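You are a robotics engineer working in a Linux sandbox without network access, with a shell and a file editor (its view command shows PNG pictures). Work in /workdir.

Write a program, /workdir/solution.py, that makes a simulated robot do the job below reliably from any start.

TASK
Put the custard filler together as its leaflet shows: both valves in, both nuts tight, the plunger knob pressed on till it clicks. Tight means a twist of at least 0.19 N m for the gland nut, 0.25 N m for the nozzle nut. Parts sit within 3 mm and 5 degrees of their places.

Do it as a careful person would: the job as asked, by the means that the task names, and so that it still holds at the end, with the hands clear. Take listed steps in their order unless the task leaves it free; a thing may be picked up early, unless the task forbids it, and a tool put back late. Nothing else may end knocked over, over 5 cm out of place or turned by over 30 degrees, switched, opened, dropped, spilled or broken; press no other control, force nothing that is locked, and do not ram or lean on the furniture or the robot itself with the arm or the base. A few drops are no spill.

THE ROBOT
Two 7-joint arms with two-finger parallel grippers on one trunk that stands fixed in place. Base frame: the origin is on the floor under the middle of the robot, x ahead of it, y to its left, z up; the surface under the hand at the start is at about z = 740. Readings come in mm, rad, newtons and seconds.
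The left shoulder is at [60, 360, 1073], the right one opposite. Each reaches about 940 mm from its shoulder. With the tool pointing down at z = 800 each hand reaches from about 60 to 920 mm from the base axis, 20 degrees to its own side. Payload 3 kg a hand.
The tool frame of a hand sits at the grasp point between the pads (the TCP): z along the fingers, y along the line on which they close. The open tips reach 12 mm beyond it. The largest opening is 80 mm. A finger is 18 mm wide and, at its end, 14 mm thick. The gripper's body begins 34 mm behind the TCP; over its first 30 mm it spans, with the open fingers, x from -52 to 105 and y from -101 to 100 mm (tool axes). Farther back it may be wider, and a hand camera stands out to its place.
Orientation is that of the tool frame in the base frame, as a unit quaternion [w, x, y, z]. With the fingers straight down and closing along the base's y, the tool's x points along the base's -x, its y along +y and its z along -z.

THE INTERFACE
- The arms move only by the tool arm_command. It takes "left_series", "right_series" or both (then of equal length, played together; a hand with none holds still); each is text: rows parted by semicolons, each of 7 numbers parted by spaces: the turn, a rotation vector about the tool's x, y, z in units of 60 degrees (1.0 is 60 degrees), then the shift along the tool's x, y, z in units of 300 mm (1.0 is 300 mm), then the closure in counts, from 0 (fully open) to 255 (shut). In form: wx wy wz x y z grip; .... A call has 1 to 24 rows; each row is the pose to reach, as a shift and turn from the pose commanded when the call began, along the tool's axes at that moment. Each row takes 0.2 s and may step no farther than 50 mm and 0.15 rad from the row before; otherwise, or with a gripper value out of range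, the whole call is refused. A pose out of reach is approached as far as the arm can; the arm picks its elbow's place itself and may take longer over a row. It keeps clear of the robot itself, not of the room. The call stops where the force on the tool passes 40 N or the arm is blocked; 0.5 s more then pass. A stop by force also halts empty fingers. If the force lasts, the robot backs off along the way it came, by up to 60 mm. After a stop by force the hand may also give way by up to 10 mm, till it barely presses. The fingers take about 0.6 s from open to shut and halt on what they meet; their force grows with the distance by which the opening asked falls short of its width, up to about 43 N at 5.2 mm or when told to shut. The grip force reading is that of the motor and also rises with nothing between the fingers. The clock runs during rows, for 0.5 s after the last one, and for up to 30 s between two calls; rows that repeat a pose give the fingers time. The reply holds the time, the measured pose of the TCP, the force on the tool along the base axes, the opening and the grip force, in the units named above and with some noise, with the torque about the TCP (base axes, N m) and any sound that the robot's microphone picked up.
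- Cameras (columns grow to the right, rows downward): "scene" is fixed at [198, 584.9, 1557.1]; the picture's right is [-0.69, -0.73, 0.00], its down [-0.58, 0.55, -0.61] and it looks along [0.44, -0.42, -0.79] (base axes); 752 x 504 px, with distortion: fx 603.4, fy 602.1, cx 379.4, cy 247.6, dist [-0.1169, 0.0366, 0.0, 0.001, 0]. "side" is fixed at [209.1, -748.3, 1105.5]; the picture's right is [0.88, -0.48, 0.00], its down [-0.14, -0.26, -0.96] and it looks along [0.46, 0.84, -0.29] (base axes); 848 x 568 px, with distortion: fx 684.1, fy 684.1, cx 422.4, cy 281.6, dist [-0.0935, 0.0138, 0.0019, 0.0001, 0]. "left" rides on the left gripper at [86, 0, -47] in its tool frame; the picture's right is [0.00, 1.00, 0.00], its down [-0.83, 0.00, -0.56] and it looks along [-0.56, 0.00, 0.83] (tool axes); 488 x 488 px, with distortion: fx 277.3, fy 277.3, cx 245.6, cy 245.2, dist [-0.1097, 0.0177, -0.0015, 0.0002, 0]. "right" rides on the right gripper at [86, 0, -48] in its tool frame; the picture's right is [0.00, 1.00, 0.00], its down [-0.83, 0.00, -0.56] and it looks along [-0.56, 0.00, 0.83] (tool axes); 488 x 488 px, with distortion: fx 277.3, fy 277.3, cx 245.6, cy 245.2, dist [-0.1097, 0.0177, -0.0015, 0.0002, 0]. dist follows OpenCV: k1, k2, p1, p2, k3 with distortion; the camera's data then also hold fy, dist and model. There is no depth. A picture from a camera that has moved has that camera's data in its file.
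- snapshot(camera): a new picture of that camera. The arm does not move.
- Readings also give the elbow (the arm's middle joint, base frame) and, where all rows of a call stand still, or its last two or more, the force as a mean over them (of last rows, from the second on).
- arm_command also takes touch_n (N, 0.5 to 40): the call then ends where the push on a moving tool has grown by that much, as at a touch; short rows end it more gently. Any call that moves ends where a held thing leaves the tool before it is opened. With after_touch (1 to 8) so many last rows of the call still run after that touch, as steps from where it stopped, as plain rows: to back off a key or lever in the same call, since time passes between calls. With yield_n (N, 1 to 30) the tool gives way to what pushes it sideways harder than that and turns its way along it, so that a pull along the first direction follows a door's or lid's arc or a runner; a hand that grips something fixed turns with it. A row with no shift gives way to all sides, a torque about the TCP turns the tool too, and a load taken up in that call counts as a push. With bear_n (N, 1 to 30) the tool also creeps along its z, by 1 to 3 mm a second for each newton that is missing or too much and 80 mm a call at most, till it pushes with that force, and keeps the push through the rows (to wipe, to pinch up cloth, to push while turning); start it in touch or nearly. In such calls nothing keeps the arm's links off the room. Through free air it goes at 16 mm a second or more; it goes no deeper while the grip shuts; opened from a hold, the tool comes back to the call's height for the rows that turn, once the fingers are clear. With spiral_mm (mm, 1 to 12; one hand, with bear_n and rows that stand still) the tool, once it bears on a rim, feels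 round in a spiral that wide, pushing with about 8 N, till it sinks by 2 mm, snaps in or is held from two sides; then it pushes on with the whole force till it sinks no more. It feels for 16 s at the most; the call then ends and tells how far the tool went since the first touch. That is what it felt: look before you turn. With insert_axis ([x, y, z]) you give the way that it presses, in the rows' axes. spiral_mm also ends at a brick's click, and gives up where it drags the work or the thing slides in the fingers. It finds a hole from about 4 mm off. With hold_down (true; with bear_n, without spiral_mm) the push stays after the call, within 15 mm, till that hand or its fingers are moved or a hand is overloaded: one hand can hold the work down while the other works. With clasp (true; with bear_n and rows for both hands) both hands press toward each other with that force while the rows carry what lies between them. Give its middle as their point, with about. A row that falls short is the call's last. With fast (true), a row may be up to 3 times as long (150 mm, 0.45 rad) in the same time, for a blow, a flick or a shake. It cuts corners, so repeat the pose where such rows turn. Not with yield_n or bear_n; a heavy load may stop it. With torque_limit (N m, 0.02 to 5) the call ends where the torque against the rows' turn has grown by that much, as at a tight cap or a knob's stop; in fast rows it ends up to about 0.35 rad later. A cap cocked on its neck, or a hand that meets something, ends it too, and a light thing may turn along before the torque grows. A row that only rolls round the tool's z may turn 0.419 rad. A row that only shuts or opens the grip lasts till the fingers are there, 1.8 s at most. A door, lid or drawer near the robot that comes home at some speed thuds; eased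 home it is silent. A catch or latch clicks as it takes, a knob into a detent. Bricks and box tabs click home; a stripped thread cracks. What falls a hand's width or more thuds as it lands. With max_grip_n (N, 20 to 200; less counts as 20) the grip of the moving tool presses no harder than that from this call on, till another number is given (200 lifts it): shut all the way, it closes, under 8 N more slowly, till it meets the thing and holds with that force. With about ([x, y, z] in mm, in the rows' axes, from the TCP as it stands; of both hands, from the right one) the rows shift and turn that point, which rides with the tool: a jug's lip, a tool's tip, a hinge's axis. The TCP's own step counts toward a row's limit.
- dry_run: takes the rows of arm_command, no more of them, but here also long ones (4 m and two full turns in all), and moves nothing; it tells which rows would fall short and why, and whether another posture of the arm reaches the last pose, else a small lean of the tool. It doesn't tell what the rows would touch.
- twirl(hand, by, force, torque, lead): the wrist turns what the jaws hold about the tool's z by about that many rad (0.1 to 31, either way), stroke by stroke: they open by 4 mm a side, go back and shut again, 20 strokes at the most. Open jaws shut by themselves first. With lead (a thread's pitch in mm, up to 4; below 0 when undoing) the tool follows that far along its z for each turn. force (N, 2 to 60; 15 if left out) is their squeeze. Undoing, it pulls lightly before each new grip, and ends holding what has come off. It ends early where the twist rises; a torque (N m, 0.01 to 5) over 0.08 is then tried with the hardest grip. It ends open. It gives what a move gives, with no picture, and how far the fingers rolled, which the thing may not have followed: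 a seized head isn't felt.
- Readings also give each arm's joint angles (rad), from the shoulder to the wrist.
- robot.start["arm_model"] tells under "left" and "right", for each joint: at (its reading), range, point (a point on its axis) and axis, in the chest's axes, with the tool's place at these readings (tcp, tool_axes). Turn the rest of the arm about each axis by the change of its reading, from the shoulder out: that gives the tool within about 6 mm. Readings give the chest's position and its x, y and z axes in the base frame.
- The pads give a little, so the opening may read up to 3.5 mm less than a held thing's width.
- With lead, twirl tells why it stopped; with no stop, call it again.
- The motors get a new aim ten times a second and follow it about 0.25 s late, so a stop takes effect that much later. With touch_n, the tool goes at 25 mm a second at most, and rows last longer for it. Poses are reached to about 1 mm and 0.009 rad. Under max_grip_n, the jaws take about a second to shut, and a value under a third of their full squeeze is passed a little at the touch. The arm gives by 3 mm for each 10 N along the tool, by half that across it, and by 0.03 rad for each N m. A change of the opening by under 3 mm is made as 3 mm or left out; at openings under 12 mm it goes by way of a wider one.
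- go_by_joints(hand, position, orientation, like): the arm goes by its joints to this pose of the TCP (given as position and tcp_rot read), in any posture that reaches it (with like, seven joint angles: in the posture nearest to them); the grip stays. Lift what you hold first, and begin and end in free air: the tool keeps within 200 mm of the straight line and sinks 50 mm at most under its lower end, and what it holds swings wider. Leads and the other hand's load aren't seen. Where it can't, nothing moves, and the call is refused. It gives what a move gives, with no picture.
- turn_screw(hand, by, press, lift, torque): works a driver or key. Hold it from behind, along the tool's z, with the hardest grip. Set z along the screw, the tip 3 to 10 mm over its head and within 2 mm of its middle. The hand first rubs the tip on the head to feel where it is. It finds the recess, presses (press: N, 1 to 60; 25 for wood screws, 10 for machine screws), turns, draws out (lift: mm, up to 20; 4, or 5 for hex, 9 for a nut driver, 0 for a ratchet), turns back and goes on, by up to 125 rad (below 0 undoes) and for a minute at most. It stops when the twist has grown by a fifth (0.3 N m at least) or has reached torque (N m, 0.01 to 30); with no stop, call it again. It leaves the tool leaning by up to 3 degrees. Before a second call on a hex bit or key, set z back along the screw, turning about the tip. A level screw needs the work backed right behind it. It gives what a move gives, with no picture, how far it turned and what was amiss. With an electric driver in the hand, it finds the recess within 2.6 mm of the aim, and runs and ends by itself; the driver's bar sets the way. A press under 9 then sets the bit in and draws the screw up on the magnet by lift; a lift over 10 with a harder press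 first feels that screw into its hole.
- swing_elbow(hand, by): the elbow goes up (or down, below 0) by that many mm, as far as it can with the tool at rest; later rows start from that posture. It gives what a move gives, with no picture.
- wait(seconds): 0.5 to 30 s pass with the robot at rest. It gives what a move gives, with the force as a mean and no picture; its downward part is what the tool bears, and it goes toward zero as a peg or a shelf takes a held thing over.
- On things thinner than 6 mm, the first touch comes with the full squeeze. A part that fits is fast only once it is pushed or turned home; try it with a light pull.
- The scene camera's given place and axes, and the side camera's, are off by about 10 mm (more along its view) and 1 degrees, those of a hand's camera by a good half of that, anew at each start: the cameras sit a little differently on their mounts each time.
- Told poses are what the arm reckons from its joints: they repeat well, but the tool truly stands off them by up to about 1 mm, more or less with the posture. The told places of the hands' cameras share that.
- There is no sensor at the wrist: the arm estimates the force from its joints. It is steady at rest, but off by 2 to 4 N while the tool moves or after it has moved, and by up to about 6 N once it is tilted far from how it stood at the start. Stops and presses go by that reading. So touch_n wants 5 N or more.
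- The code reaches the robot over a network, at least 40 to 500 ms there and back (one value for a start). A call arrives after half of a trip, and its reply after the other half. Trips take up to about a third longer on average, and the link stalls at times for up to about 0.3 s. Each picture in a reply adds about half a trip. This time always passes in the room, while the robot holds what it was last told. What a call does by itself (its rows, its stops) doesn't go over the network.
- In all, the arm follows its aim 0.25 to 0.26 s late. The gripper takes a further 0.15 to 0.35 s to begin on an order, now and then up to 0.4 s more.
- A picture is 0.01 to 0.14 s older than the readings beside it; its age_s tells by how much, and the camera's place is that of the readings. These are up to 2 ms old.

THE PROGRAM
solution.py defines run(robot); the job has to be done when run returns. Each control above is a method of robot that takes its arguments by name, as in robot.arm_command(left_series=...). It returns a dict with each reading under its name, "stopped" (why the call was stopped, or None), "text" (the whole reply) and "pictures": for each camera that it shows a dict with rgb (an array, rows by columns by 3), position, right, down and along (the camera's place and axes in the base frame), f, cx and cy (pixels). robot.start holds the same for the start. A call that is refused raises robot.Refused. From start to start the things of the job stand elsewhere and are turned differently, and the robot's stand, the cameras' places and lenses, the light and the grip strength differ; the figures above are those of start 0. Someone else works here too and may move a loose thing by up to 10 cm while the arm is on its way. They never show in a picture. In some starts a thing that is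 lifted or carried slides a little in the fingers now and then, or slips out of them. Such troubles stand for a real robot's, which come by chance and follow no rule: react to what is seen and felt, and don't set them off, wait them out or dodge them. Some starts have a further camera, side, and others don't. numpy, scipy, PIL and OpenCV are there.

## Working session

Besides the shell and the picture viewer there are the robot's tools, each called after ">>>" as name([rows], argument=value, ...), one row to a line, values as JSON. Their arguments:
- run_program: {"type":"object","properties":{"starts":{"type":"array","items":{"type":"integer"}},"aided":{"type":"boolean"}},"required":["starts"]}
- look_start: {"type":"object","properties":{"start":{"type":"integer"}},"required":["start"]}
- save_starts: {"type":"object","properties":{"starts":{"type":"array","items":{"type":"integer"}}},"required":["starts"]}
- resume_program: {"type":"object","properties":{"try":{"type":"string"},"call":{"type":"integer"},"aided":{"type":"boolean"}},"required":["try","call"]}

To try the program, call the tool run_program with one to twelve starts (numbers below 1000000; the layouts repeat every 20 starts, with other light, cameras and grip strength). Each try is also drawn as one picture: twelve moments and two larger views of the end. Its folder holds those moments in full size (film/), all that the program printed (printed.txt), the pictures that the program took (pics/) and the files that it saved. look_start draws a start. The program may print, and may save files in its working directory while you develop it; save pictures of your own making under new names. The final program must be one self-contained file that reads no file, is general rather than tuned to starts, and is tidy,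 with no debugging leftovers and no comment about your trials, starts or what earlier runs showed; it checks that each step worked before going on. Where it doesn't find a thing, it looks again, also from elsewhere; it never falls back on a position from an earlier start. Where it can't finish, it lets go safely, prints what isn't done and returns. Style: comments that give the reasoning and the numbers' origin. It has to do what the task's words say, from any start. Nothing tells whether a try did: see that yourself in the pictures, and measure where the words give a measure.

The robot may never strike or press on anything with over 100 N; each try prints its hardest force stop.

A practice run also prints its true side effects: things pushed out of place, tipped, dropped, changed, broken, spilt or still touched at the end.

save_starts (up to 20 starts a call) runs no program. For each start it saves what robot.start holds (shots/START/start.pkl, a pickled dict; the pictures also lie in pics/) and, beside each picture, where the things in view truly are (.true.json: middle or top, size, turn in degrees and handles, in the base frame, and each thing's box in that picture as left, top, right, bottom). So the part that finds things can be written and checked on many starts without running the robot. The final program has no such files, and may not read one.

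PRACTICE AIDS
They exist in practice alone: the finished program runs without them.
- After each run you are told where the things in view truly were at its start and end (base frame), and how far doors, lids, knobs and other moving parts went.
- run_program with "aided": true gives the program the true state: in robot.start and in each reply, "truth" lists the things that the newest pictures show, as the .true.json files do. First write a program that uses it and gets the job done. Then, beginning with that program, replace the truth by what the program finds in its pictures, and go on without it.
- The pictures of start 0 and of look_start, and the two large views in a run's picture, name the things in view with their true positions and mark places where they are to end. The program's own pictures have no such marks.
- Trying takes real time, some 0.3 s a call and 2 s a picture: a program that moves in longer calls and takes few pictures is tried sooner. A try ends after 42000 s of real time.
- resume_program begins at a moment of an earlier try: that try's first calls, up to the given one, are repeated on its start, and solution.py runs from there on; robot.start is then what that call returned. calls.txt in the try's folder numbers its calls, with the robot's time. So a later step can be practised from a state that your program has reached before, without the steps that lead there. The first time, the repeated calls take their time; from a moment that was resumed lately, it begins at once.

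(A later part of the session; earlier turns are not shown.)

```bash
cd /workdir && cat src/10_geometry.py src/20_shapes.py
```

```text
import collections
import contextlib
import functools
import itertools
import math

import cv2
import numpy as np
from scipy.spatial import cKDTree
from scipy.spatial.transform import Rotation

# Lengths are in mm, forces in N and angles in rad. A pose is a 4 x 4 matrix.
DEG = math.pi / 180
UP = np.array([0.0, 0.0, 1.0])
TABLE = 740.0
FINGERS_DOWN = np.diag([-1.0, 1.0, -1.0])


def unit(v):
    v = np.asarray(v, float)
    return v / np.maximum(np.linalg.norm(v, axis=-1, keepdims=True), 1e-12)


def ramp(value, low, high):
    return np.clip((value - low) / (high - low), 0, 1)


def turn(rotvec):
    return Rotation.from_rotvec(np.asarray(rotvec, float)).as_matrix()


def rotvec(matrix):
    return Rotation.from_matrix(matrix).as_rotvec()


def pose(place=(0, 0, 0), axes=np.eye(3)):
    out = np.eye(4)
    out[:3, :3], out[:3, 3] = axes, place
    return out


def inverse(frame):
    return pose(-frame[:3, 3] @ frame[:3, :3], frame[:3, :3].T)


def carry(frame, points):
    """Points given in a frame, as seen from outside it."""
    return np.asarray(points, float) @ frame[:3, :3].T + frame[:3, 3]


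def within(frame, points):
    """Points given outside a frame, as seen from inside it."""
    return (np.asarray(points, float) - frame[:3, 3]) @ frame[:3, :3]


def shifted(frame, by):
    return pose(by) @ frame


def spun(frame, centre, angle):
    """The frame turned about the vertical through centre."""
    return pose(centre, turn(UP * angle)) @ pose(-np.asarray(centre)) @ frame


def tool_axes(heading, pitch=0.0, roll=0.0):
    """Heading is the way the hand's camera looks; pitch > 0 swings the fingers that way."""
    return Rotation.from_euler("ZYX", [heading, -pitch, roll]).as_matrix() @ FINGERS_DOWN


def tool_angles(frame):
    return Rotation.from_matrix(frame[..., :3, :3] @ FINGERS_DOWN).as_euler("ZYX") * [1, -1, 1]


def wrap(angle):
    return (angle + math.pi) % (2 * math.pi) - math.pi


# ---------------------------------------------------------------- shapes

def box(x, y, z):
    return np.array([x, y, z], float).T


def box_blocks(bounds, points, eye):
    """Which points the box (lowest and highest corner) hides from the eye."""
    with np.errstate(divide="ignore", invalid="ignore"):
        along = (bounds[:, None] - points) / (eye - points)
    near, far = along.min(0).max(1), along.max(0).min(1)
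    return (near < far) & (far > 0) & (near < 1)


class Piece:
    """A profile of (radius, height) points, swept round an upright axis or round a rectangle.

    The profile runs outward along the underside, up the outside and inward over the top. A point
    may name the paint that holds from there on.
    """

    def __init__(self, *profile, at=(0, 0), core=(0, 0)):
        self.profile = np.array([p[:2] for p in profile], float)
        self.at, self.core = np.r_[at, 0.0], np.r_[core, 0.0]
        self.round = not self.core.any()
        paints = list(itertools.accumulate((p[2:] for p in profile), lambda old, new: new or old))
        steps = np.diff(self.profile, axis=0)
        self.lengths = np.linalg.norm(steps, axis=1)
        self.normals = unit(steps)[:, ::-1] * [1, -1]
        bends = wrap(np.diff(np.arctan2(steps[:, 1], steps[:, 0])))
        rings, skin, self.paints = [], [], []
        for k, bend in enumerate(bends):
            places, out = self.ring(*self.profile[k + 1])
            faces = [out * n[0] + UP * n[1] for n in self.normals[k:k + 2]]
            # A change of paint always shows as a line; a sharp corner does in most light.
            line = 1.0 if paints[k] != paints[k + 1] else 0.5 * (bend > 40 * DEG)
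            rings.append(np.c_[places, np.cross(UP, out), faces[0], faces[1], np.tile([bend > 0, line], (len(out), 1))])
        for k, normal in enumerate(self.normals):
            for share in np.linspace(0, 1, 2 * math.ceil(self.lengths[k] / 5) + 1)[1::2]:
                places, out = self.ring(*(self.profile[k] + share * steps[k]), spacing=4)
                skin.append(np.c_[places, out * normal[0] + UP * normal[1]])
                self.paints += [paints[k][0]] * len(out)
        for x, y in itertools.product(*(np.arange(-half, half, 10) + 5 for half in core)):
            skin.append(np.r_[self.at + (x, y, self.profile[-1, 1]), UP])
            self.paints.append(paints[-1][0])
        self.rings, self.skin = np.vstack(rings), np.vstack(skin)

    def ring(self, radius, height, spacing=2.0):
        """Points round the piece at one point of its profile, and the way outward at each."""
        count = 4 * max(3, math.ceil(radius * math.pi / 2 / spacing))
        angles = (np.arange(count) + 0.5) * 2 * math.pi / count
        out = np.c_[np.cos(angles), np.sin(angles), 0 * angles]
        cores = np.sign(out) * self.core
        for axis, side in itertools.product((0, 1), (-1, 1)):
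            run = np.arange(-self.core[1 - axis], self.core[1 - axis], 2 * spacing)[1:, None]
            way = side * np.eye(3)[axis]
            cores = np.vstack([cores, way * self.core + run * np.eye(3)[1 - axis]])
            out = np.vstack([out, way + 0 * run])
        return self.at + cores + radius * out + UP * height, out

    def edges(self, eye):
        """Rows of (point, tangent, outward normal, weight) for the edges that face the eye."""
        points, tangents, before, after = np.split(self.rings[:, :12], 4, axis=1)
        convex, line = self.rings[:, 12:].T
        seen = [((eye - points) * face).sum(1) > 0 for face in (before, after)]
        weights = np.where(seen[0] != seen[1], convex, line * seen[0])
        rows = [np.c_[points, tangents, unit(before + after), weights][weights > 0]]
        if self.round:
            x, y, z = eye - self.at
            for k, ((nr, nz), length) in enumerate(zip(self.normals, self.lengths)):
                (r0, z0), (r1, z1) = self.profile[k:k + 2]
                grazing = nr * r0 + nz * (z0 - z), nr * math.hypot(x, y)
                if length < 2 or abs(grazing[0]) >= grazing[1]:
                    continue
                share = np.linspace(0, 1, 2 * int(length / 2) + 1)[1::2, None]
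                for side in (-1, 1):
                    angle = math.atan2(y, x) + side * math.acos(grazing[0] / grazing[1])
                    out = np.array([math.cos(angle), math.sin(angle), 0])
                    step = out * (r1 - r0) + UP * (z1 - z0)
                    start = np.r_[self.at + out * r0 + UP * z0, step / length, out * nr + UP * nz, 1]
                    rows.append(start + share * np.r_[step, np.zeros(7)])
        return np.vstack(rows)

    def blocks(self, points, eye):
        """Which points this piece hides from the eye."""
        points, eye = points - self.at, eye - self.at
        radius, height = self.profile.T
        if not self.round:
            half = self.core[:2] + 0.7 * radius.max() - 0.5  # a box just inside the round corners
            bounds = np.array([[*-half, height.min()], [*half, height.max() - 0.5]])
            return box_blocks(bounds, points, eye)
        # Each stretch of the profile is a cone: solve where the line of sight cuts it.
        way = eye - points
        rise = np.where(np.abs(np.diff(height)) < 0.01, 0.01, np.diff(height))
        slope = np.diff(radius) / rise
        r, dr = radius[:-1] + slope * (points[:, 2:] - height[:-1]), slope * way[:, 2:]
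        a = (way[:, :2] ** 2).sum(1, keepdims=True) - dr * dr + 1e-9
        b = (points[:, :2] * way[:, :2]).sum(1, keepdims=True) - r * dr
        square = b * b - a * ((points[:, :2] ** 2).sum(1, keepdims=True) - r * r)
        along = (-b + np.sqrt(np.abs(square)) * np.array([-1, 1])[:, None, None]) / a
        share = (points[:, 2:] + along * way[:, 2:] - height[:-1]) / rise
        return ((square > 0) & (along > 0) & (along < 1) & (share >= 0) & (share <= 1)).any((0, 2))


class Shape:
    """A rigid thing made of pieces, with its origin under its middle and z up."""

    def __init__(self, name, *pieces):
        self.name, self.pieces = name, pieces
        self.skin = np.vstack([p.skin for p in pieces])
        self.paints = np.concatenate([p.paints for p in pieces])
        self.profile = pieces[0].profile
        self.hull = np.vstack([p.rings[:, :3] for p in pieces] + [self.skin[:, :3]])
        self.cloud = self.hull[np.unique(self.hull // 3, axis=0, return_index=True)[1]]  # thinned to 3 mm
        self.height = self.hull[:, 2].max()
        self.middle = UP * self.height / 2
        self.thickest = UP * self.profile[self.profile[:, 0] > 0.95 * self.profile[:, 0].max(), 1].mean()
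        self.size = np.linalg.norm(self.hull - self.middle, axis=1).max()

    def blocks(self, points, eye):
        return np.any([p.blocks(points, eye) for p in self.pieces], axis=0)

    def edges(self, eye):
        rows = np.vstack([p.edges(eye) for p in self.pieces])
        return rows[~self.blocks(rows[:, :3] + 0.15 * rows[:, 6:9], eye)]


def port(x, top):
    return Piece((0, 48.3, "steel"), (18, 48.3), (18, top), (14.8, top), (14.0, top - 3.5, "bore"), (13.7, 48.5),
                 (4.4, 48.5, "black"), (0, 48.5), at=(x, 0))


BASE = Shape(
    "base",
    Piece((0, 0, "green"), (16.5, 0), (21.4, 9.8), (21.4, 16.5), (20.2, 19.9), (17.4, 21), (0, 21), core=(100.5, 37)),
    Piece((0, 21, "red"), (0.3, 21), (0.3, 21.1), (0, 21.1), at=(0, -44), core=(29.2, 7.5)),
    Piece((0, 21, "steel"), (1, 21), (1, 48), (0, 48.3), core=(107.2, 25.2)),
    port(-82, 70), port(0, 113), port(82, 70))
VALVE = Shape("valve", Piece(
    (0, 0, "red"), (9.9, 0), (12.35, 2.5), (12.35, 6.8), (5.75, 8.6), (5.75, 32.8), (4.8, 33.8), (0, 33.8)))
NOZZLE = Shape("nozzle", Piece(
    (0, 0, "steel"), (11.5, 0), (12, 6.8), (17.5, 6.8), (17.5, 9.4), (11.7, 9.4), (11.7, 25), (9.9, 32), (4.3, 48),
    (2.9, 77.8), (1.8, 77.8, "black"), (0, 77.8)))
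NOZZLE_NUT = Shape("nozzle nut", Piece(
    (12.3, 14, "blue"), (19, 14), (19, 0), (23.2, 0), (23.2, 16.7), (12.3, 16.7), (12.3, 14), (13, 14)))
PLUNGER = Shape("plunger", Piece(
    (0, 0, "white"), (11, 0), (12.9, 3), (12.9, 8.2, "black"), (12.9, 11.9, "white"), (12.9, 18.3),
    (5.85, 18.3, "steel"), (5.85, 99), (4.9, 99.9), (0, 99.9)))
GLAND_NUT = Shape("gland nut", Piece(
    (6.3, 14, "black"), (19, 14), (19, 0), (23.3, 0), (23.3, 17), (6.3, 17), (6.3, 14), (7, 14)))
COLLAR = Shape("collar", Piece(
    (6.3, 7.5, "yellow"), (6.3, 1.3), (7.3, 0), (12.2, 0), (12.2, 14.9), (7.3, 14.9), (6.3, 13.6), (6.3, 7.5)))
KNOB = Shape("knob", Piece(
    (0, 0, "red"), (11.25, 0), (11.25, 13), (20.4, 16.5), (21.9, 21), (21.9, 25), (20.5, 29), (13.6, 32), (0, 33)))
HOPPER = Shape("hopper", Piece(
    (0, 0, "white"), (23.4, 0), (23.4, 18.9), (28.9, 32.8), (28.9, 132), (26.1, 132, "bore"), (26.1, 35), (0, 30)))
LID = Shape("lid", Piece(
    (0, 0, "green"), (23, 0), (23.5, 7.6), (29.45, 7.6), (29.45, 10.2), (27.5, 11), (9.65, 11), (9.65, 27.6),
    (8.5, 28.5), (0, 28.5)))
BOARD = Shape("board", Piece((0, 0, "wood"), (12, 0), (12, 10), (0, 10), core=(128, 128)))
BOARD_HALF = 140
TALL_RING = Shape("ring", Piece((14, 0, "wood"), (22, 0), (22, 20), (14, 20), (14, 0)))
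LOW_RING = Shape("ring", Piece((14, 0, "wood"), (21, 0), (21, 5), (14, 5), (14, 0)))
LEAFLET = Shape("leaflet", Piece((0, 0, "white"), (1, 0), (1, 2), (0, 2), at=(0, 148.5), core=(209, 147.5)))
LEAFLET_LEAN = 62 * DEG
```

```bash
cd /workdir && cat src/30_vision.py; cat dev/debug.py dev/res.py; cat dev/r402.py
```

```text
# ---------------------------------------------------------------- pictures

def hand_boxes(width, margin=0.0):
    """The gripper as boxes in its tool frame, from its description and from pictures of it."""
    fingers = [box((-half, half), sorted(side * (width / 2 + np.array([0, thick]))), z) for side in (-1, 1)
               for half, thick, z in ((9, 14.5, (-9, 12.1)), (10.5, 20, (-20, -9)), (10.5, 26, (-35, -20)))]
    body = [box((-17.8, 17.8), (-101, 101), (-100, -34.4)),  # palm
            box((-52.3, -18), (-19, 19), (-100, -44)),  # connector
            box((73, 110), (-19, 19), (-85, -45)),  # camera
            box((18, 85), (-15, 15), (-105, -70)),  # its stalk
            box((-32, 32), (-104, 110), (-120, -80)),  # flange and cable
            box((-47, 47), (-100, 0), (-147, -103))]  # handle on the wrist
    return np.array(fingers + [bounds + [[-margin], [margin]] for bounds in body])


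def corners(boxes, count=2):
    """The corners of some boxes, or a lattice of count points a side in each."""
    low, high = np.reshape(boxes, (-1, 2, 1, 3)).swapaxes(0, 1)
    return (low + (high - low) * np.indices([count] * 3).reshape(3, -1).T / (count - 1)).reshape(-1, 3)


class Camera:
    """How a hand's camera truly sits on its mount, as a correction to its told pose."""

    def __init__(self):
        self.mount = np.eye(4)


class View:
    def __init__(self, camera, picture, tool, width):
        self.camera, self.tool, self.width = camera, tool, width
        axes = Rotation.from_matrix(np.column_stack([picture[k] for k in ("right", "down", "along")]))
        self.told = pose(picture["position"], axes.as_matrix())
        self.focal = np.array([picture["f"], picture.get("fy", picture["f"])])
        self.centre = np.array([picture["cx"], picture["cy"]])
        self.lens = picture.get("dist", [0] * 5)
        self.rgb = np.asarray(picture["rgb"])
        self.image = cv2.GaussianBlur(self.rgb.astype(np.float32), (0, 0), 0.7)
        self.fingers = hand_boxes(width)[:7]  # with the palm
        self.planes = {}

    @property
    def pose(self):
        return self.told @ self.camera.mount

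    @property
    def eye(self):
        return self.pose[:3, 3]

    def paints(self):
        """For each paint a picture of how well the pixels match it.

        Colours are logarithms of ratios, measured from the wood in the same picture, which takes
        out cast and exposure. As (red/green, blue/green), grey then lies at (-0.25, 0.33), green at
        (-0.63, 0.25), blue at (-0.6, 0.73), red at (0.65, 0.15) and yellow at (0, -0.6).
        """
        logs = np.log(self.image + 4)
        colour = np.dstack([logs[..., 0] - logs[..., 1], logs[..., 2] - logs[..., 1], logs.mean(2)])
        a, b = colour[::4, ::4, 0], colour[::4, ::4, 1]
        wood = colour[::4, ::4][(a - b > 0.42) & (a > 0.1) & (a < 0.5) & (b < -0.15) & (b > -0.6)]
        usual = np.tile(np.float32([0.28, -0.35, 4.4]), (200, 1))  # counts only where no wood shows
        a, b, light = cv2.split(colour - np.median(np.vstack([wood, usual]), axis=0))
        green = ramp(a, -0.36, -0.5) * ramp(b, 0.52, 0.42)
        blue = ramp(a, -0.3, -0.42) * ramp(b, 0.46, 0.6)
        pale = (1.9 * b - 1.5 * a) * (1 - green) * (1 - blue)  # 0 on wood, 1 on grey
        grey, wood = ramp(pale, 0.3, 0.65), ramp(np.hypot(a, b), 0.28, 0.14)
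        paints = {"red": ramp(a, 0.2, 0.42) * ramp(b, -0.4, -0.2), "green": green, "blue": blue,
                  "yellow": ramp(b, -0.18, -0.36) * ramp(a, 0.3, 0.15), "steel": ramp(pale, 0.1, 0.55),
                  "white": grey * ramp(light, -0.5, 0.0), "black": grey * ramp(light, 0.1, -0.35), "bore": grey,
                  "wood": wood, "light wood": wood * ramp(light, -1, 1)}
        return {name: np.uint8(255 * picture + 0.5) for name, picture in paints.items()}

    def paint(self, name, pixels):
        return sample(self.paints[name], pixels) / np.float32(255)

    def grain(self):
        """Edge strength (0 to 1) with the edge's direction as a doubled angle, in two channels."""
        dx, dy = (cv2.Sobel(self.image, cv2.CV_32F, k, 1 - k, scale=1 / 8) for k in (1, 0))
        field = np.dstack([(dx * dx - dy * dy).sum(2), (2 * dx * dy).sum(2)])
        field /= (self.image.mean(2, keepdims=True) + 20) / 100
        return field / (np.linalg.norm(field, axis=2, keepdims=True) + 6 ** 2)

    def soft_grain(self):
        return cv2.GaussianBlur(self.grain, (0, 0), 1.0)

    def clear(self):
        """A picture that is 0 on the hand itself and at the border, and 1 elsewhere."""
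        mask = np.zeros(self.rgb.shape[:2], np.uint8)
        mask[3:-3, 3:-3] = 1
        for bounds in self.fingers:
            outline = self.project(carry(self.tool, corners(bounds, 5)))
            cv2.fillConvexPoly(mask, cv2.convexHull(outline.astype(np.int32)), 0)
        return cv2.erode(mask, np.ones((7, 7)))

    def project(self, points):
        local = within(self.pose, points)
        x, y = np.moveaxis(local[..., :2] / np.maximum(local[..., 2:], 1e-3), -1, 0).clip(-1.6, 1.6)
        k1, k2, p1, p2, k3 = self.lens
        r = x * x + y * y
        scale = 1 + r * (k1 + r * (k2 + r * k3))
        bent = x * scale + 2 * p1 * x * y + p2 * (r + 2 * x * x), y * scale + 2 * p2 * x * y + p1 * (r + 2 * y * y)
        return np.stack(bent, -1) * self.focal + self.centre

    def slopes(self, points):
        """How the pixel of each point moves for each mm along the base's axes."""
        return (self.project(points[:, None] + 0.1 * np.eye(3)) - self.project(points)[:, None]) * 10

    def shows(self, points, others=()):
        """Which points lie in the picture, clear of the fingers and of the other things."""
        pixels = self.project(points)
        free = ((pixels > 4) & (pixels < np.array(self.rgb.shape[1::-1]) - 5)).all(1)
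        local, eye = within(self.tool, points), within(self.tool, self.eye)
        for bounds in self.fingers:
            free &= ~box_blocks(bounds, local, eye)
        sight = unit(points - self.eye)
        for other in others:
            behind = free & (np.linalg.norm(np.cross(other.middle - self.eye, sight), axis=1) < other.shape.size)
            if behind.any():
                free[behind] = ~other.shape.blocks(within(other.pose, points[behind]), within(other.pose, self.eye))
        return free

    def share(self, thing, others=()):
        """How much of a thing's near side the picture shows."""
        skin = thing.shape.skin[::len(thing.shape.skin) // 250 + 1]
        spots, eye = skin[:, :3] + 0.3 * skin[:, 3:], within(thing.pose, self.eye)
        near = ((unit(eye - spots) * skin[:, 3:]).sum(1) > 0.3) & ~thing.shape.blocks(spots, eye)
        return self.shows(carry(thing.pose, spots[near]), others).sum() / max(1, near.sum())

    def edges(self, thing, others=()):
        """A thing's edges as seen here: points, pixels, outward normals in the picture, weights."""
        rows = thing.shape.edges(within(thing.pose, self.eye))
        rows = rows[self.shows(carry(thing.pose, rows[:, :3] + 0.15 * rows[:, 6:9]), others)]
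        points = carry(thing.pose, rows[:, :3])
        pixels = self.project(points)
        along, out = (self.project(carry(thing.pose, rows[:, :3] + 0.1 * rows[:, k:k + 3])) - pixels for k in (3, 6))
        normals = unit(along)[:, ::-1] * [1, -1]
        normals *= np.where((normals * out).sum(1) < 0, -1, 1)[:, None]
        length = np.linalg.norm(along, axis=1) * 10 * np.linalg.norm(points - self.eye, axis=1) / self.focal[0]
        return points, pixels, normals, rows[:, 9] * np.minimum(length, 1)

    def offsets(self, pixels, normals, reach):
        """How far along its normal the nearest strong edge lies from each pixel, and how sure that is."""
        steps = np.arange(-reach - 1, reach + 1.1, 0.5)
        line = pixels[:, None] + normals[:, None] * steps[:, None]
        aside = normals[:, None, ::-1] * [1, -1]
        colours = sum(sample(self.image, line + k * aside, cv2.INTER_CUBIC) for k in (-1, 0, 1)) / 3
        slope = np.linalg.norm(colours[:, 2:] - colours[:, :-2], axis=2)
        slope /= np.sqrt(colours[:, 1:-1].mean(2) + 20) / 10  # edges in shadow count alike
        low, mid, high = slope[:, :-2], slope[:, 1:-1], slope[:, 2:]
        merit = ((mid >= low) & (mid > high)) * np.sqrt(mid) * np.exp(-0.5 * (steps[2:-2] / (0.8 * reach)) ** 2)
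        best = np.arange(len(pixels)), merit.argmax(1)
        low, mid, high = low[best], mid[best], high[best]
        offsets = steps[2:-2][best[1]] + 0.25 * (low - high) / np.minimum(low - 2 * mid + high, -1e-6)
        sure = (merit[best] > 0) * np.clip((mid - 2.5) / 8, 0, 1)
        return np.where(sure > 0, offsets, 0), sure


def sample(image, pixels, method=cv2.INTER_LINEAR):
    return cv2.remap(image, pixels.astype(np.float32), None, method, borderMode=cv2.BORDER_REPLICATE)


class Thing:
    def __init__(self, shape, frame, match=0.0):
        self.shape, self.pose, self.match = shape, frame, match
        self.lost = False
        self.confirmed = False  # it was thought lost, but turned up where it had been

    @property
    def middle(self):
        return carry(self.pose, self.shape.middle)

    @property
    def axis(self):
        return self.pose[:3, 2]

    @property
    def tilt(self):
        return math.acos(np.clip(self.axis[2], -1, 1))


FREE = (20, 20, 20, 1, 1, 1)
STANDING = (20, 20, 0.5, 0.002, 0.002, 1)


def refine(thing, views, others=(), slack=FREE, reaches=(3, 2, 2), axes=np.eye(3), pivot=None, cameras=()):
    """Move a thing until its edges lie on those in the pictures (robust Gauss-Newton).

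    slack tells how far it is likely to be off, along and about the given axes through the pivot.
    The mounts of the given cameras are fitted along with it.
    """
    start = thing.pose
    pivot = thing.shape.middle if pivot is None else pivot
    # The mounts are off by about 6 mm and 0.6 degrees, says the robot's description.
    stiffness = 1 / np.r_[slack, np.tile([5, 5, 10, 0.01, 0.01, 0.01], len(cameras))] ** 2
    for reach in reaches:
        centre = carry(thing.pose, pivot)
        slopes, misses, weights = [np.zeros((0, len(stiffness)))], [[]], [[]]
        for view in views:
            points, pixels, normals, weight = view.edges(thing, others)
            if len(points) < 5:
                continue
            miss, sure = view.offsets(pixels, normals, reach)
            pull = (view.slopes(points) * normals[:, None]).sum(2)
            slope = np.zeros((len(points), len(stiffness)))
            slope[:, :6] = np.c_[pull @ axes, np.cross(points - centre, pull) @ axes]
            if view.camera in cameras:
                k, own = 6 + 6 * cameras.index(view.camera), view.pose[:3, :3]
                slope[:, k:k + 6] = -np.c_[pull @ own, np.cross(points - view.eye, pull) @ own]
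            slopes.append(slope), misses.append(miss), weights.append(weight * sure)
        slope, miss, weight = np.vstack(slopes), np.concatenate(misses), np.concatenate(weights)
        gone = np.r_[(centre - carry(start, pivot)) @ axes, rotvec(thing.pose[:3, :3] @ start[:3, :3].T) @ axes]
        for camera in cameras:
            gone = np.r_[gone, camera.mount[:3, 3], rotvec(camera.mount[:3, :3])]
        step = np.zeros(len(stiffness))
        for scale in (0.6, 0.4, 0.3, 0.25):
            trust = weight / (1 + ((miss - slope @ step) / (scale * reach)) ** 2)
            step = np.linalg.solve((slope.T * trust) @ slope + np.diag(stiffness),
                                   slope.T @ (trust * miss) - stiffness * gone)
        thing.pose = pose(centre + axes @ step[:3], turn(axes @ step[3:6])) @ pose(-centre) @ thing.pose
        for camera, change in zip(cameras, step[6:].reshape(-1, 6)):
            camera.mount = camera.mount @ pose(change[:3], turn(change[3:]))


# ================= development only
import pickle, time, traceback
np.set_printoptions(suppress=True, precision=1, linewidth=200)
LOG = open('log.txt', 'w', buffering=1)
RECORD = []; JOINTS = []
TRUE_NAMES = {'poppet valve': VALVE, 'pump plunger': PLUNGER, 'dose collar': COLLAR, 'filling nozzle': NOZZLE, 'custard hopper': HOPPER, 'hopper lid': LID,
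              'gland nut': GLAND_NUT, 'plunger knob': KNOB, 'nozzle nut': NOZZLE_NUT, 'filler pump base': BASE}
KEY = {id(v): k for k, v in list(globals().items()) if isinstance(v, Shape)}
STATE = dict(job=None, truth=[], shot=0)
def log(*a):
    j = STATE['job']; print('%6.1f' % float(j.rig.reply['clock']), *a, file=LOG)
def tilt_of(f): return math.degrees(math.acos(np.clip(f[2, 2], -1, 1)))
def err(thing):
    c = [t for t in STATE['truth'] if TRUE_NAMES.get(t['name']) is thing.shape and 'centre' in t]
    if not c: return ''
    t = min(c, key=lambda t: np.linalg.norm(thing.middle - t['centre']))
    return 'err %s tilt %.1f/%s' % (thing.middle - t['centre'], tilt_of(thing.pose), t.get('tilt'))
class Spy:
    def __init__(s, robot): s._r = robot; s.start = robot.start; s.Refused = robot.Refused; s.n = 0
    def __getattr__(s, name):
        f = getattr(s._r, name)
        def call(**k):
            r = f(**k); s.n += 1
            if 'truth' in r and name == 'snapshot': STATE['truth'] = r['truth']
            if name == 'dry_run' and 'fall short' in r['text']: log('   DRY', r['text'][:200].replace('\n', ' '))
            if name in ('go_by_joints', 'swing_elbow'): log('   POSTURE', name, k['hand'], k.get('by', ''), r['stopped'] or '', 'from', np.array(STATE['job'].rig.reply[k['hand'] + '_joint angles']), 'to', np.array(r[k['hand'] + '_joint angles']), 'moved', np.array(r[k['hand'] + '_position']) - STATE['job'].rig.reply[k['hand'] + '_position'])
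            if name == 'arm_command':
                side = 'left' if 'left_series' in k else 'right'
                JOINTS.append((s.n, side, r[side + '_joint angles'], r[side + '_position'], r[side + '_tcp_rot'], r[side + '_elbow']))
                if 'trace' in STATE: STATE['trace'].append((r[side + '_position'][2], r[side + '_contact_force'][2], np.hypot(*r[side + '_contact_force'][:2])))
                heard = [l for l in r['text'].splitlines() if l.startswith('heard')]
                if (r['stopped'] and 'torque' not in r['stopped'] and not ('trace' in STATE and 'changed by' in r['stopped'])) or heard:
                    log('   call', s.n, side, (r['stopped'] or '').split(';')[0].replace('the force on the tool changed by as much as was asked','touch').replace('stopped in ','').replace(' (%s hand)' % side,''), heard or '', np.array(r[side + '_position']), 'F', np.array(r[side + '_contact_force']), 'w', r[side + '_width'])
            return r
        return call
def patch(cls, name):
    def deco(f):
        old = getattr(cls, name); setattr(cls, name, lambda *a, **k: f(old, *a, **k))
    return deco
@patch(Arm, 'look')
def _(old, arm):
    v = old(arm); j = STATE['job']; sc = j.scene; STATE['shot'] += 1; v.shot = STATE['shot']
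    enc = lambda t: (KEY[id(t.shape)], t.pose.copy(), t.lost)
    RECORD.append(dict(side=arm.side, told=v.told, focal=v.focal, centre=v.centre, lens=v.lens, tool=v.tool, width=v.width, mount=arm.camera.mount.copy(), truth=STATE['truth'],
                       png=cv2.imencode('.png', v.rgb)[1], things=[enc(t) for t in (sc.base, *sc.furniture, *sc.parts)] if sc else [], call=j.rig.robot.n,
                       load=sc.parts.index(arm.load) + 6 if arm.load else None))
    return v
@patch(Job, 'take_stock')
def _(old, j):
    old(j); log('stock cpu %.0f' % time.process_time(), ' '.join('%s %.2f' % (t.shape.name, t.match) for t in [j.scene.base] + j.scene.parts))
    d = j.scene; enc = lambda t: (KEY[id(t.shape)], t.pose)
    pickle.dump(dict(base=enc(d.base), furniture=[enc(t) for t in d.furniture], parts=[enc(t) for t in d.parts], top=d.top, covered=d.covered, cloth=d.cloth, area=d.area, mounts=[a.camera.mount for a in j.arms]), open('scene.pkl', 'wb'))
@patch(Job, 'follow')
def _(old, j, thing, *views):
    b = thing.pose; view = views[0]
    try: return old(j, thing, *views)
    finally: log('  follow #%d' % view.shot, thing.shape.name, 'moved', thing.middle - carry(b, thing.shape.middle), 'share %.2f match %.2f' % (view.share(thing, j.scene.things(thing)), likeness(thing, [view], j.scene.things(thing))[0]), err(thing))
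@patch(Job, 'follow_load')
def _(old, j, arm, view):
    b = arm.held; r = old(j, arm, view); m = arm.load.shape.middle
    log('  load #%d' % view.shot, 'moved', carry(arm.held, m) - carry(b, m), 'turn %.1f' % (rotvec(arm.held[:3, :3] @ b[:3, :3].T)[1] / DEG), 'match %.2f' % arm.load.match, err(arm.load)); return r
@patch(Job, 'pick')
def _(old, j, part, plan):
    log('PICK', part.shape.name, 'call', j.rig.robot.n, plan.arm.side, 'lean %.0f cost %.1f' % (plan.grasp.lean / DEG, plan.cost), 'at', part.middle, 'tilt %.0f' % tilt_of(part.pose), 'tool', tool_angles(plan.frame) / DEG, 'grip', plan.grasp.pose[:3, 3])
    old(j, part, plan); log('  gripped width', plan.arm.width, 'force', plan.arm.read('finger_force'))
@patch(Job, 'let_go')
def _(old, j, arm, *a):
    log('  let go: foot', within(j.scene.base.pose, arm.load.pose[:3, 3]), 'F', arm.read('contact_force')); return old(j, arm, *a)
@patch(Arm, 'bear')
def _(old, arm, floor, *a):
    STATE['trace'] = []; r = old(arm, floor, *a); log('  bear', ' '.join('%.1f:%.0f/%.0f' % (z - floor, f, l) for z, f, l in (lambda t: t if len(t) < 9 else t[:4] + t[-5:])(STATE.pop('trace')))); return r
for name in ('insert', 'set_down', 'press', 'screw', 'find_again', 'hand_over', 'check', 'inspect'):
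    if hasattr(Job, name):
        @patch(Job, name)
        def _(old, j, *a, name=name):
            t = next((x for x in a if isinstance(x, Thing)), None)
            log(name.upper(), t.shape.name if t else '', 'call', j.rig.robot.n); r = old(j, *a)
            if name == 'find_again': log('  found', t.middle, 'tilt %.0f' % tilt_of(t.pose), err(t))
            return r
Job.note = lambda j, *a: log('  ', *a)
_init = Job.__init__
def init(j, robot): _init(j, robot); STATE['job'] = j
Job.__init__ = init
_print = print
def print(*a, **k):
    if 'file' not in k: log('>>>', str(a[0])[:200])
    if 'file' in k or not str(a[0]).startswith('Trying'): _print(*a, **k)
_run = run
def run(robot):
    try: _run(Spy(robot))
    except Exception: log(traceback.format_exc()); raise
    finally: log('end cpu %.0f' % time.process_time()); pickle.dump(RECORD, open('views.pkl', 'wb')); pickle.dump(JOINTS, open('joints.pkl', 'wb'))

# ---- resume harness
def restore(robot, folder, call, mounted=0):
    robot = Spy(robot)
    R = pickle.load(open(f'/workdir/runs/{folder}/views.pkl', 'rb')); d = pickle.load(open(f'/workdir/runs/{folder}/scene.pkl', 'rb'))
    if 'arm_model' not in robot.start:
        robot.start = dict(robot.start, arm_model=pickle.load(open('/workdir/data/s104.pkl', 'rb'))['model'])
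    job = Job(robot); sc = job.scene = Scene.__new__(Scene)
    rec = [r for r in R if r['call'] >= call][0]
    things = [Thing(globals()[t[0]], t[1]) for t in rec['things']]
    sc.base, sc.furniture, sc.parts = things[0], things[1:6], things[6:]; sc.leaflet = sc.furniture[0]
    for k in ('top', 'covered', 'cloth', 'area'): setattr(sc, k, d[k])
    sc.mounted = [p for p in sc.parts if np.abs(within(sc.base.pose, p.pose[:3, 3])[1]) < 5 and np.abs(within(sc.base.pose, p.pose[:3, 3])[0]) < 90]
    for a, m in zip(job.arms, d['mounts']):
        a.camera.mount = m; a.opening = a.width; a.parked = abs(a.pose[1, 3]) > 530 and a.pose[2, 3] > 1060
    robot.n = call
    return job
def true(job, name, cam='scene'):
    r = job.rig.robot.snapshot(camera=cam)
    return [(t['centre'], t['yaw'], t['tilt']) for t in r['truth'] if t['name'] == name]

def run(robot):
    job = restore(robot, '033_start402', 774); out = []
    def show(tag, arm):
        j, s = arm.kinematics.solve(arm.pose[None])
        _print(tag, 't %.1f' % job.rig.reply['clock'], arm.pose[:3, 3], tool_angles(arm.pose) / DEG, 'joints', arm.read('joint angles'), 'mine', j[0], 'elbow', arm.read('elbow'), arm.kinematics.forward(j)[2][0, 3])
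    def joints(arm, frame):
        j = arm.kinematics.solve(frame[None])[0][0]
        try:
            job.rig.reply = job.rig.robot.go_by_joints(hand=arm.side, position=frame[:3, 3].tolist(), orientation=np.roll(Rotation.from_matrix(frame[:3, :3]).as_quat(), 1).tolist(), like=j.tolist())
            _print(job.rig.reply['text'][:300].split('clock')[0]); arm.aim = arm.pose
        except robot.Refused as e: _print('refused', e)
    def swing(arm, by):
        try:
            job.rig.reply = job.rig.robot.swing_elbow(hand=arm.side, by=by); _print(job.rig.reply['text'][:300].split('clock')[0]); arm.aim = arm.pose
        except robot.Refused as e: _print('refused', e)
    left, right = job.arms
    show('R', right); joints(right, right.pose); show('R in place', right)
    show('L', left)
    f = pose((620, 360, 1130), tool_axes(0)); job.cross(left, f); show('L neutral', left); joints(left, f); show('L unwound', left)
    f = pose((426, 10, 1060), tool_axes(-107 * DEG, 58 * DEG)); job.cross(left, f); show('L lean', left); swing(left, 100); show('L +100', left); swing(left, 300); show('L +300', left)
    f = pose((650, 60, 1060), tool_axes(-159 * DEG, 0)); job.cross(left, f); show('L far', left); swing(left, 20); show('L +20', left); swing(left, 200); show('L +200', left); swing(left, 50); show('L +50', left)
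    job.park(left); show('L park', left)
    job.cross(right, pose((620, -160, 1000), tool_axes(0))); show('R', right)
    def shot(a, b):
        p = job.rig.robot.snapshot(camera=a.side)['pictures'][a.side]
        out.append(dict(pic=dict(p), a=a.side, tools=[x.pose for x in job.arms], joints=[x.read('joint angles') for x in job.arms], width=a.width, mount=a.camera.mount))
    p = job.rig.robot.snapshot(camera='scene')['pictures']['scene']; out.append(dict(pic=dict(p), joints=[x.read('joint angles') for x in job.arms]))
    job.park(right); job.cross(left, pose((620, 160, 1000), tool_axes(0)))
    p = job.rig.robot.snapshot(camera='scene')['pictures']['scene']; out.append(dict(pic=dict(p), joints=[x.read('joint angles') for x in job.arms]))
    pickle.dump(out, open('wrist.pkl', 'wb'))
```

```bash
cd /workdir && cat src/35_search.py | sed -n 1,140p; cat dev/t36.py dev/t39.py brief.py
```

```text
# ---------------------------------------------------------------- finding things

SURE = 0.58  # a likeness that a wrong guess does not reach
CELL = 4.0
PLAN = np.stack(np.meshgrid(np.arange(240, 1200, CELL), np.arange(-840, 840, CELL), 0, indexing="ij"), -1)[:, :, 0]


def disc(radius):
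    return cv2.getStructuringElement(cv2.MORPH_ELLIPSE, (2 * round(radius / CELL) + 1,) * 2)


def plan_map(views, paint, height):
    """The views laid over each other on a level plane: how much of a paint shows at each place."""
    total, count = 0, np.float32(0.3)
    for view in views:
        key = height, view.camera.mount.tobytes()
        if key not in view.planes:
            view.planes[key] = view.project(PLAN + UP * (TABLE + height)).astype(np.float16)
        seen = sample(view.clear, view.planes[key])
        total, count = total + seen * view.paint(paint, view.planes[key]), count + seen
    return total / count


def sweep(patches, span):
    """Match a pattern of (map, x range, y range, weight) patches at all places and headings.

    Returns the best match and its heading for each cell of the plan.
    """
    half = np.abs([patch[1:3] for patch in patches]).max() * 1.42 // CELL + 1
    cells = np.stack(np.mgrid[-half:half + 1, -half:half + 1], -1) * CELL
    headings = np.arange(0, span, 3 * DEG)
    layers = {id(patch[0]): patch[0] for patch in patches}
    matches = []
    for heading in headings:
        x, y = np.moveaxis(cells @ turn(UP * heading)[:2, :2], -1, 0)
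        kernels = dict.fromkeys(layers, 0)
        for layer, (x0, x1), (y0, y1), weight in patches:
            inside = (x > x0) & (x < x1) & (y > y0) & (y < y1)
            kernels[id(layer)] += weight * inside / inside.sum()
        matches.append(sum(cv2.filter2D(layers[k], -1, kernels[k], borderType=cv2.BORDER_CONSTANT) for k in layers))
    return np.max(matches, axis=0), headings[np.argmax(matches, axis=0)]


def peaks(match, apart, count):
    """The cells of the highest peaks of a map, so many mm apart at least."""
    match = match.copy()
    for _ in range(count):
        cell = np.unravel_index(match.argmax(), match.shape)
        yield cell
        match[np.linalg.norm(PLAN - PLAN[cell], axis=2) < apart] = -np.inf


def roundness(layer, size):
    """How far a map falls off to all sides of each cell, so that spots count and ridges do not."""
    smooth = cv2.GaussianBlur(layer, (0, 0), size)
    xx, xy, yy = (cv2.Sobel(smooth, -1, k, 2 - k, scale=size ** 2 / 4) for k in (2, 1, 0))
    return -(xx + yy) / 2 - np.hypot((xx - yy) / 2, xy)


def standing(shape, cell, headings):
    return Thing(shape, pose(PLAN[cell] + UP * TABLE, turn(UP * headings[cell])))


def likeness(thing, views, others=(), shifts=np.zeros((1, 3))):
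    """How well the pictures show the thing, from 0 to 1, for each of some shifts of it.

    Half of it is edges where the shape has them, half the right paints, ending at its outline.
    """
    shape, total, count = thing.shape, np.zeros(len(shifts)), 0.3
    pick = slice(None, None, len(shape.skin) // 250 + 1)
    skin, paints = shape.skin[pick], shape.paints[pick]
    for view in views:
        def moved(points, pixels):
            return pixels[:, None] + shifts @ view.slopes(points)

        points, pixels, normals, weights = view.edges(thing, others)
        if len(points) < 15:
            continue
        eye, local = within(thing.pose, view.eye), within(thing.pose, points)
        # An edge is part of the outline if the line of sight just outside it never meets the thing.
        slopes = view.slopes(points)
        outside = local + 0.5 * unit((slopes * normals[:, None]).sum(2)) @ thing.pose[:3, :3]
        outline = weights * ~(shape.blocks(outside, eye) | shape.blocks(outside, 2 * outside - eye))
        length = max(outline.sum(), 0.3 * weights.sum())
        at = moved(points, pixels)
        grain = sample(view.soft_grain if len(shifts) > 1 else view.grain, at)
        x, y = normals.T
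        support = (x * x - y * y)[:, None] * grain[..., 0] + (2 * x * y)[:, None] * grain[..., 1]
        edges = 0.3 + (weights + outline) @ (support - 0.3) / (1.5 * length + 0.5 * weights.sum())
        spots = skin[:, :3] + 0.3 * skin[:, 3:]
        facing = (unit(eye - spots) * skin[:, 3:]).sum(1)
        facing[shape.blocks(spots, eye)] = 0
        spots = carry(thing.pose, spots)
        share = view.shows(spots[facing > 0.3], others).mean() if (facing > 0.3).any() else 0
        facing[~view.shows(spots, others)] = 0
        if (facing > 0.3).sum() < 3:
            continue
        painted = 0
        for paint in np.unique(paints[facing > 0.3]):
            those = (paints == paint) & (facing > 0.3)
            painted += facing[those] @ view.paint(paint, moved(spots[those], view.project(spots[those])))
        beyond = view.paint(shape.paints[0], at + 3 * normals[:, None])
        painted = painted / facing[facing > 0.3].sum() - 0.5 * outline @ beyond / length
        total += share * (edges + painted) / 2
        count += share
    return total / count


def best_views(views, place, count, others=()):
    """The views that show a place largest and most freely."""
    around = place + corners(box(*[(-15, 15)] * 3))
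    merits = [view.shows(around, others).mean() ** 2 / np.linalg.norm(view.eye - place) for view in views]
    return [views[k] for k in np.argsort(merits)[::-1][:count] if merits[k] > 0]


def rests(shape, place, tilt):
    """Poses of a part at rest on the table at one tilt, with its thickest part over a place."""
    count = max(1, round(math.sin(tilt * DEG) * max(12, 0.7 * shape.size)))
    for heading in np.arange(count) * 2 * math.pi / count:
        axes = turn(UP * heading) @ turn([0, tilt * DEG, 0])
        foot = place - axes @ shape.thickest
        yield pose([foot[0], foot[1], TABLE - (shape.hull @ axes[2]).min()], axes)


def overlaps(thing, others):
    """Whether a guess stands inside something that is already known."""
    for other in others:
        if other.shape is LEAFLET:
            x, y, z = within(other.pose, carry(thing.pose, thing.shape.hull)).T
            inside = ((np.abs(x) < 212) & (z < -1)).mean() > 0.03
        else:
            gap = np.linalg.norm(other.shape.skin[:, :3] - within(other.pose, thing.middle), axis=1).min()
            inside = other.shape.paints[0] != "wood" and (gap < 4 or np.linalg.norm(other.middle - thing.middle) < 15)
        if inside:
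            return True
    return False


# true tilt and height of mounted parts, as last seen
import pickle,glob,sys,re,numpy as np
for pat in sys.argv[1:]:
  for d in sorted(glob.glob(f'/workdir/runs/{pat}*')):
    try: R=pickle.load(open(d+'/views.pkl','rb'))
    except OSError: continue
    last={}; hist={}
    for k,r in enumerate(R):
        b=[t for t in r['truth'] if t['name']=='filler pump base' and 'centre' in t]
        if not r['things']: continue
        base=r['things'][0][1]
        for t in r['truth']:
            if 'centre' not in t or 'tilt' not in t: continue
            p=(np.array(t['centre'])-base[:3,3])@base[:3,:3]
            if abs(p[1])<6 and min(abs(p[0]+82),abs(p[0]),abs(p[0]-82))<6 and p[2]>55 and t['name']!='filler pump base':
                key=t['name'].split()[-1][:5]+('' if 'valve' not in t['name'] else '-' if p[0]<0 else '+')+('G' if 'gland' in t['name'] else '')
                last[key]=(t['centre'][2],t['tilt'])
                if 'valve' in key and t['centre'][2]<812:
                    h=hist.setdefault(key,[]); v=(t['centre'][2],t['tilt'])
                    if not h or h[-1]!=v: h.append(v)
    P=re.findall(r'pressed (\S+)',open(d+'/log.txt').read())
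    print(d.split('/')[-1],{k:' '.join('%.0f/%.0f'%v for v in h) for k,h in hist.items()},'p',' '.join(P),'| others tilt>1:',{k:v for k,v in last.items() if v[1]>1 and 'valve' not in k and v[1]<179})
# the valve's fitted tilt against the truth
exec(open('/workdir/dev/oj.py').read())
import re
for pat in sys.argv[1:]:
  for d in sorted(glob.glob(f'/workdir/runs/{pat}*')):
    run=d.split('/')[-1]; R=record(run); out=[]
    for m in re.finditer(r'seated valve .*\[([\d, ]+)\]\n',open(d+'/log.txt').read()):
        shots=[int(k) for k in m[1].split(',')]; job,v,r=job_at(run,max(shots)); views=[view_of(R[k-1])[0] for k in shots]
        for v,k in zip(views,shots): v.shot=k
        notes=[]; job.note=lambda *a:notes.append(a); sc=job.scene
        step=min(STEPS[:2],key=lambda s:np.linalg.norm(views[0].project(job.seat(s,70)[None,:3,3])-245))
        part=min((p for p in sc.parts if p.shape is VALVE),key=lambda p:np.linalg.norm(p.middle-job.seat(step,70)[:3,3]))
        job.follow(sc.base,*views); job.seated(part,step,views)
        T=[t for k in shots for t in R[k-1]['truth'] if t['name']=='poppet valve' and np.linalg.norm(np.subtract(t['centre'],job.seat(step,66)[:3,3]))<15]
        out.append('%s z%.1f true %s'%(notes[-1][3].replace('tilt ','').replace(' match ','/'),notes[-1][2][2],T[0]['tilt'] if T else '?'))
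    print(run,' | '.join(out),flush=True)
# one-screen summary of run logs
import sys,re,glob
for pat in sys.argv[1:]:
  for d in sorted(glob.glob(f'/workdir/runs/{pat}*')):
    try: L=open(d+'/log.txt').read().splitlines()
    except OSError: continue
    print('==',d.split('/')[-1],L[-1][:40] if L else 'EMPTY'); last=None; n=0; out=[]
    for l in L:
        t=l[7:].strip(); w=None
        if t.startswith('PICK'): m=re.match(r'PICK (.*) call \d+ (\w)\w+ lean (\S+)',t); w=f'| {m[1]} {m[2]}{m[3]}'
        elif t.startswith('>>>'): w=f'[{l[:7].strip()} '+t[4:].replace('Trying again: ','').replace('the ','')[:70]+']'
        elif t.startswith('short'): x=t.split(); w=f's{x[1]}'+(f'd{x[3]}' if x[3]!='0' else '')+(f'a{x[5]}' if len(x)>5 and x[5]!='0' else '')
        elif t.startswith('pressed'): w='p'+t.split()[1]
        elif t.startswith('stroke') and 'stop' in t: w='T'+t.split()[1]
        elif t.startswith('seated'):
            m=re.match(r'seated (.*) \[(.*?)\] tilt (\S+) match (\S+)',t); d=sum(float(x)**2 for x in m[2].split())**.5
            w=f'<{m[1]} {d:.1f} {m[3]}d {m[4]}>' if d>1.7 or float(m[3])>2.5 or float(m[4])<.36 else None
        elif t.startswith('hunt'): w='hunt:'+t.split()[1][:3]+t.split()[-1]
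        elif t.startswith('POSTURE'): w='J' if 'go_by' in t else 'e'
        elif t.startswith('DRY'): w='DRY'
        elif t.startswith('SET_DOWN'): w='DOWN'
        elif t.startswith('FIND_AGAIN'): w='FIND('+t.split()[1]+')'
        elif t.startswith('call') and ('limit' in t or 'blocked' in t): w='!!'+t[:60]
        elif t.startswith('call') and 'heard' in t and 'snap' not in t: w='!!'+t[t.index('heard'):][:20]
        elif t.startswith('load #'):
            m=re.search(r'moved \[(.*?)\] turn (\S+)',t); mv=[abs(float(x)) for x in m[1].split()]
            if max(mv)>1.2 or abs(float(m[2]))>1.2: w='slid'+t[5:9].strip()
        elif 'Traceback' in l or re.match(r'\w*Error',l): w=l[:150]
        if w is None: continue
        out.append(w)
    s=' '.join(out); print(s if len(s)<1100 else s[:800]+' ... '+s[-300:])
```

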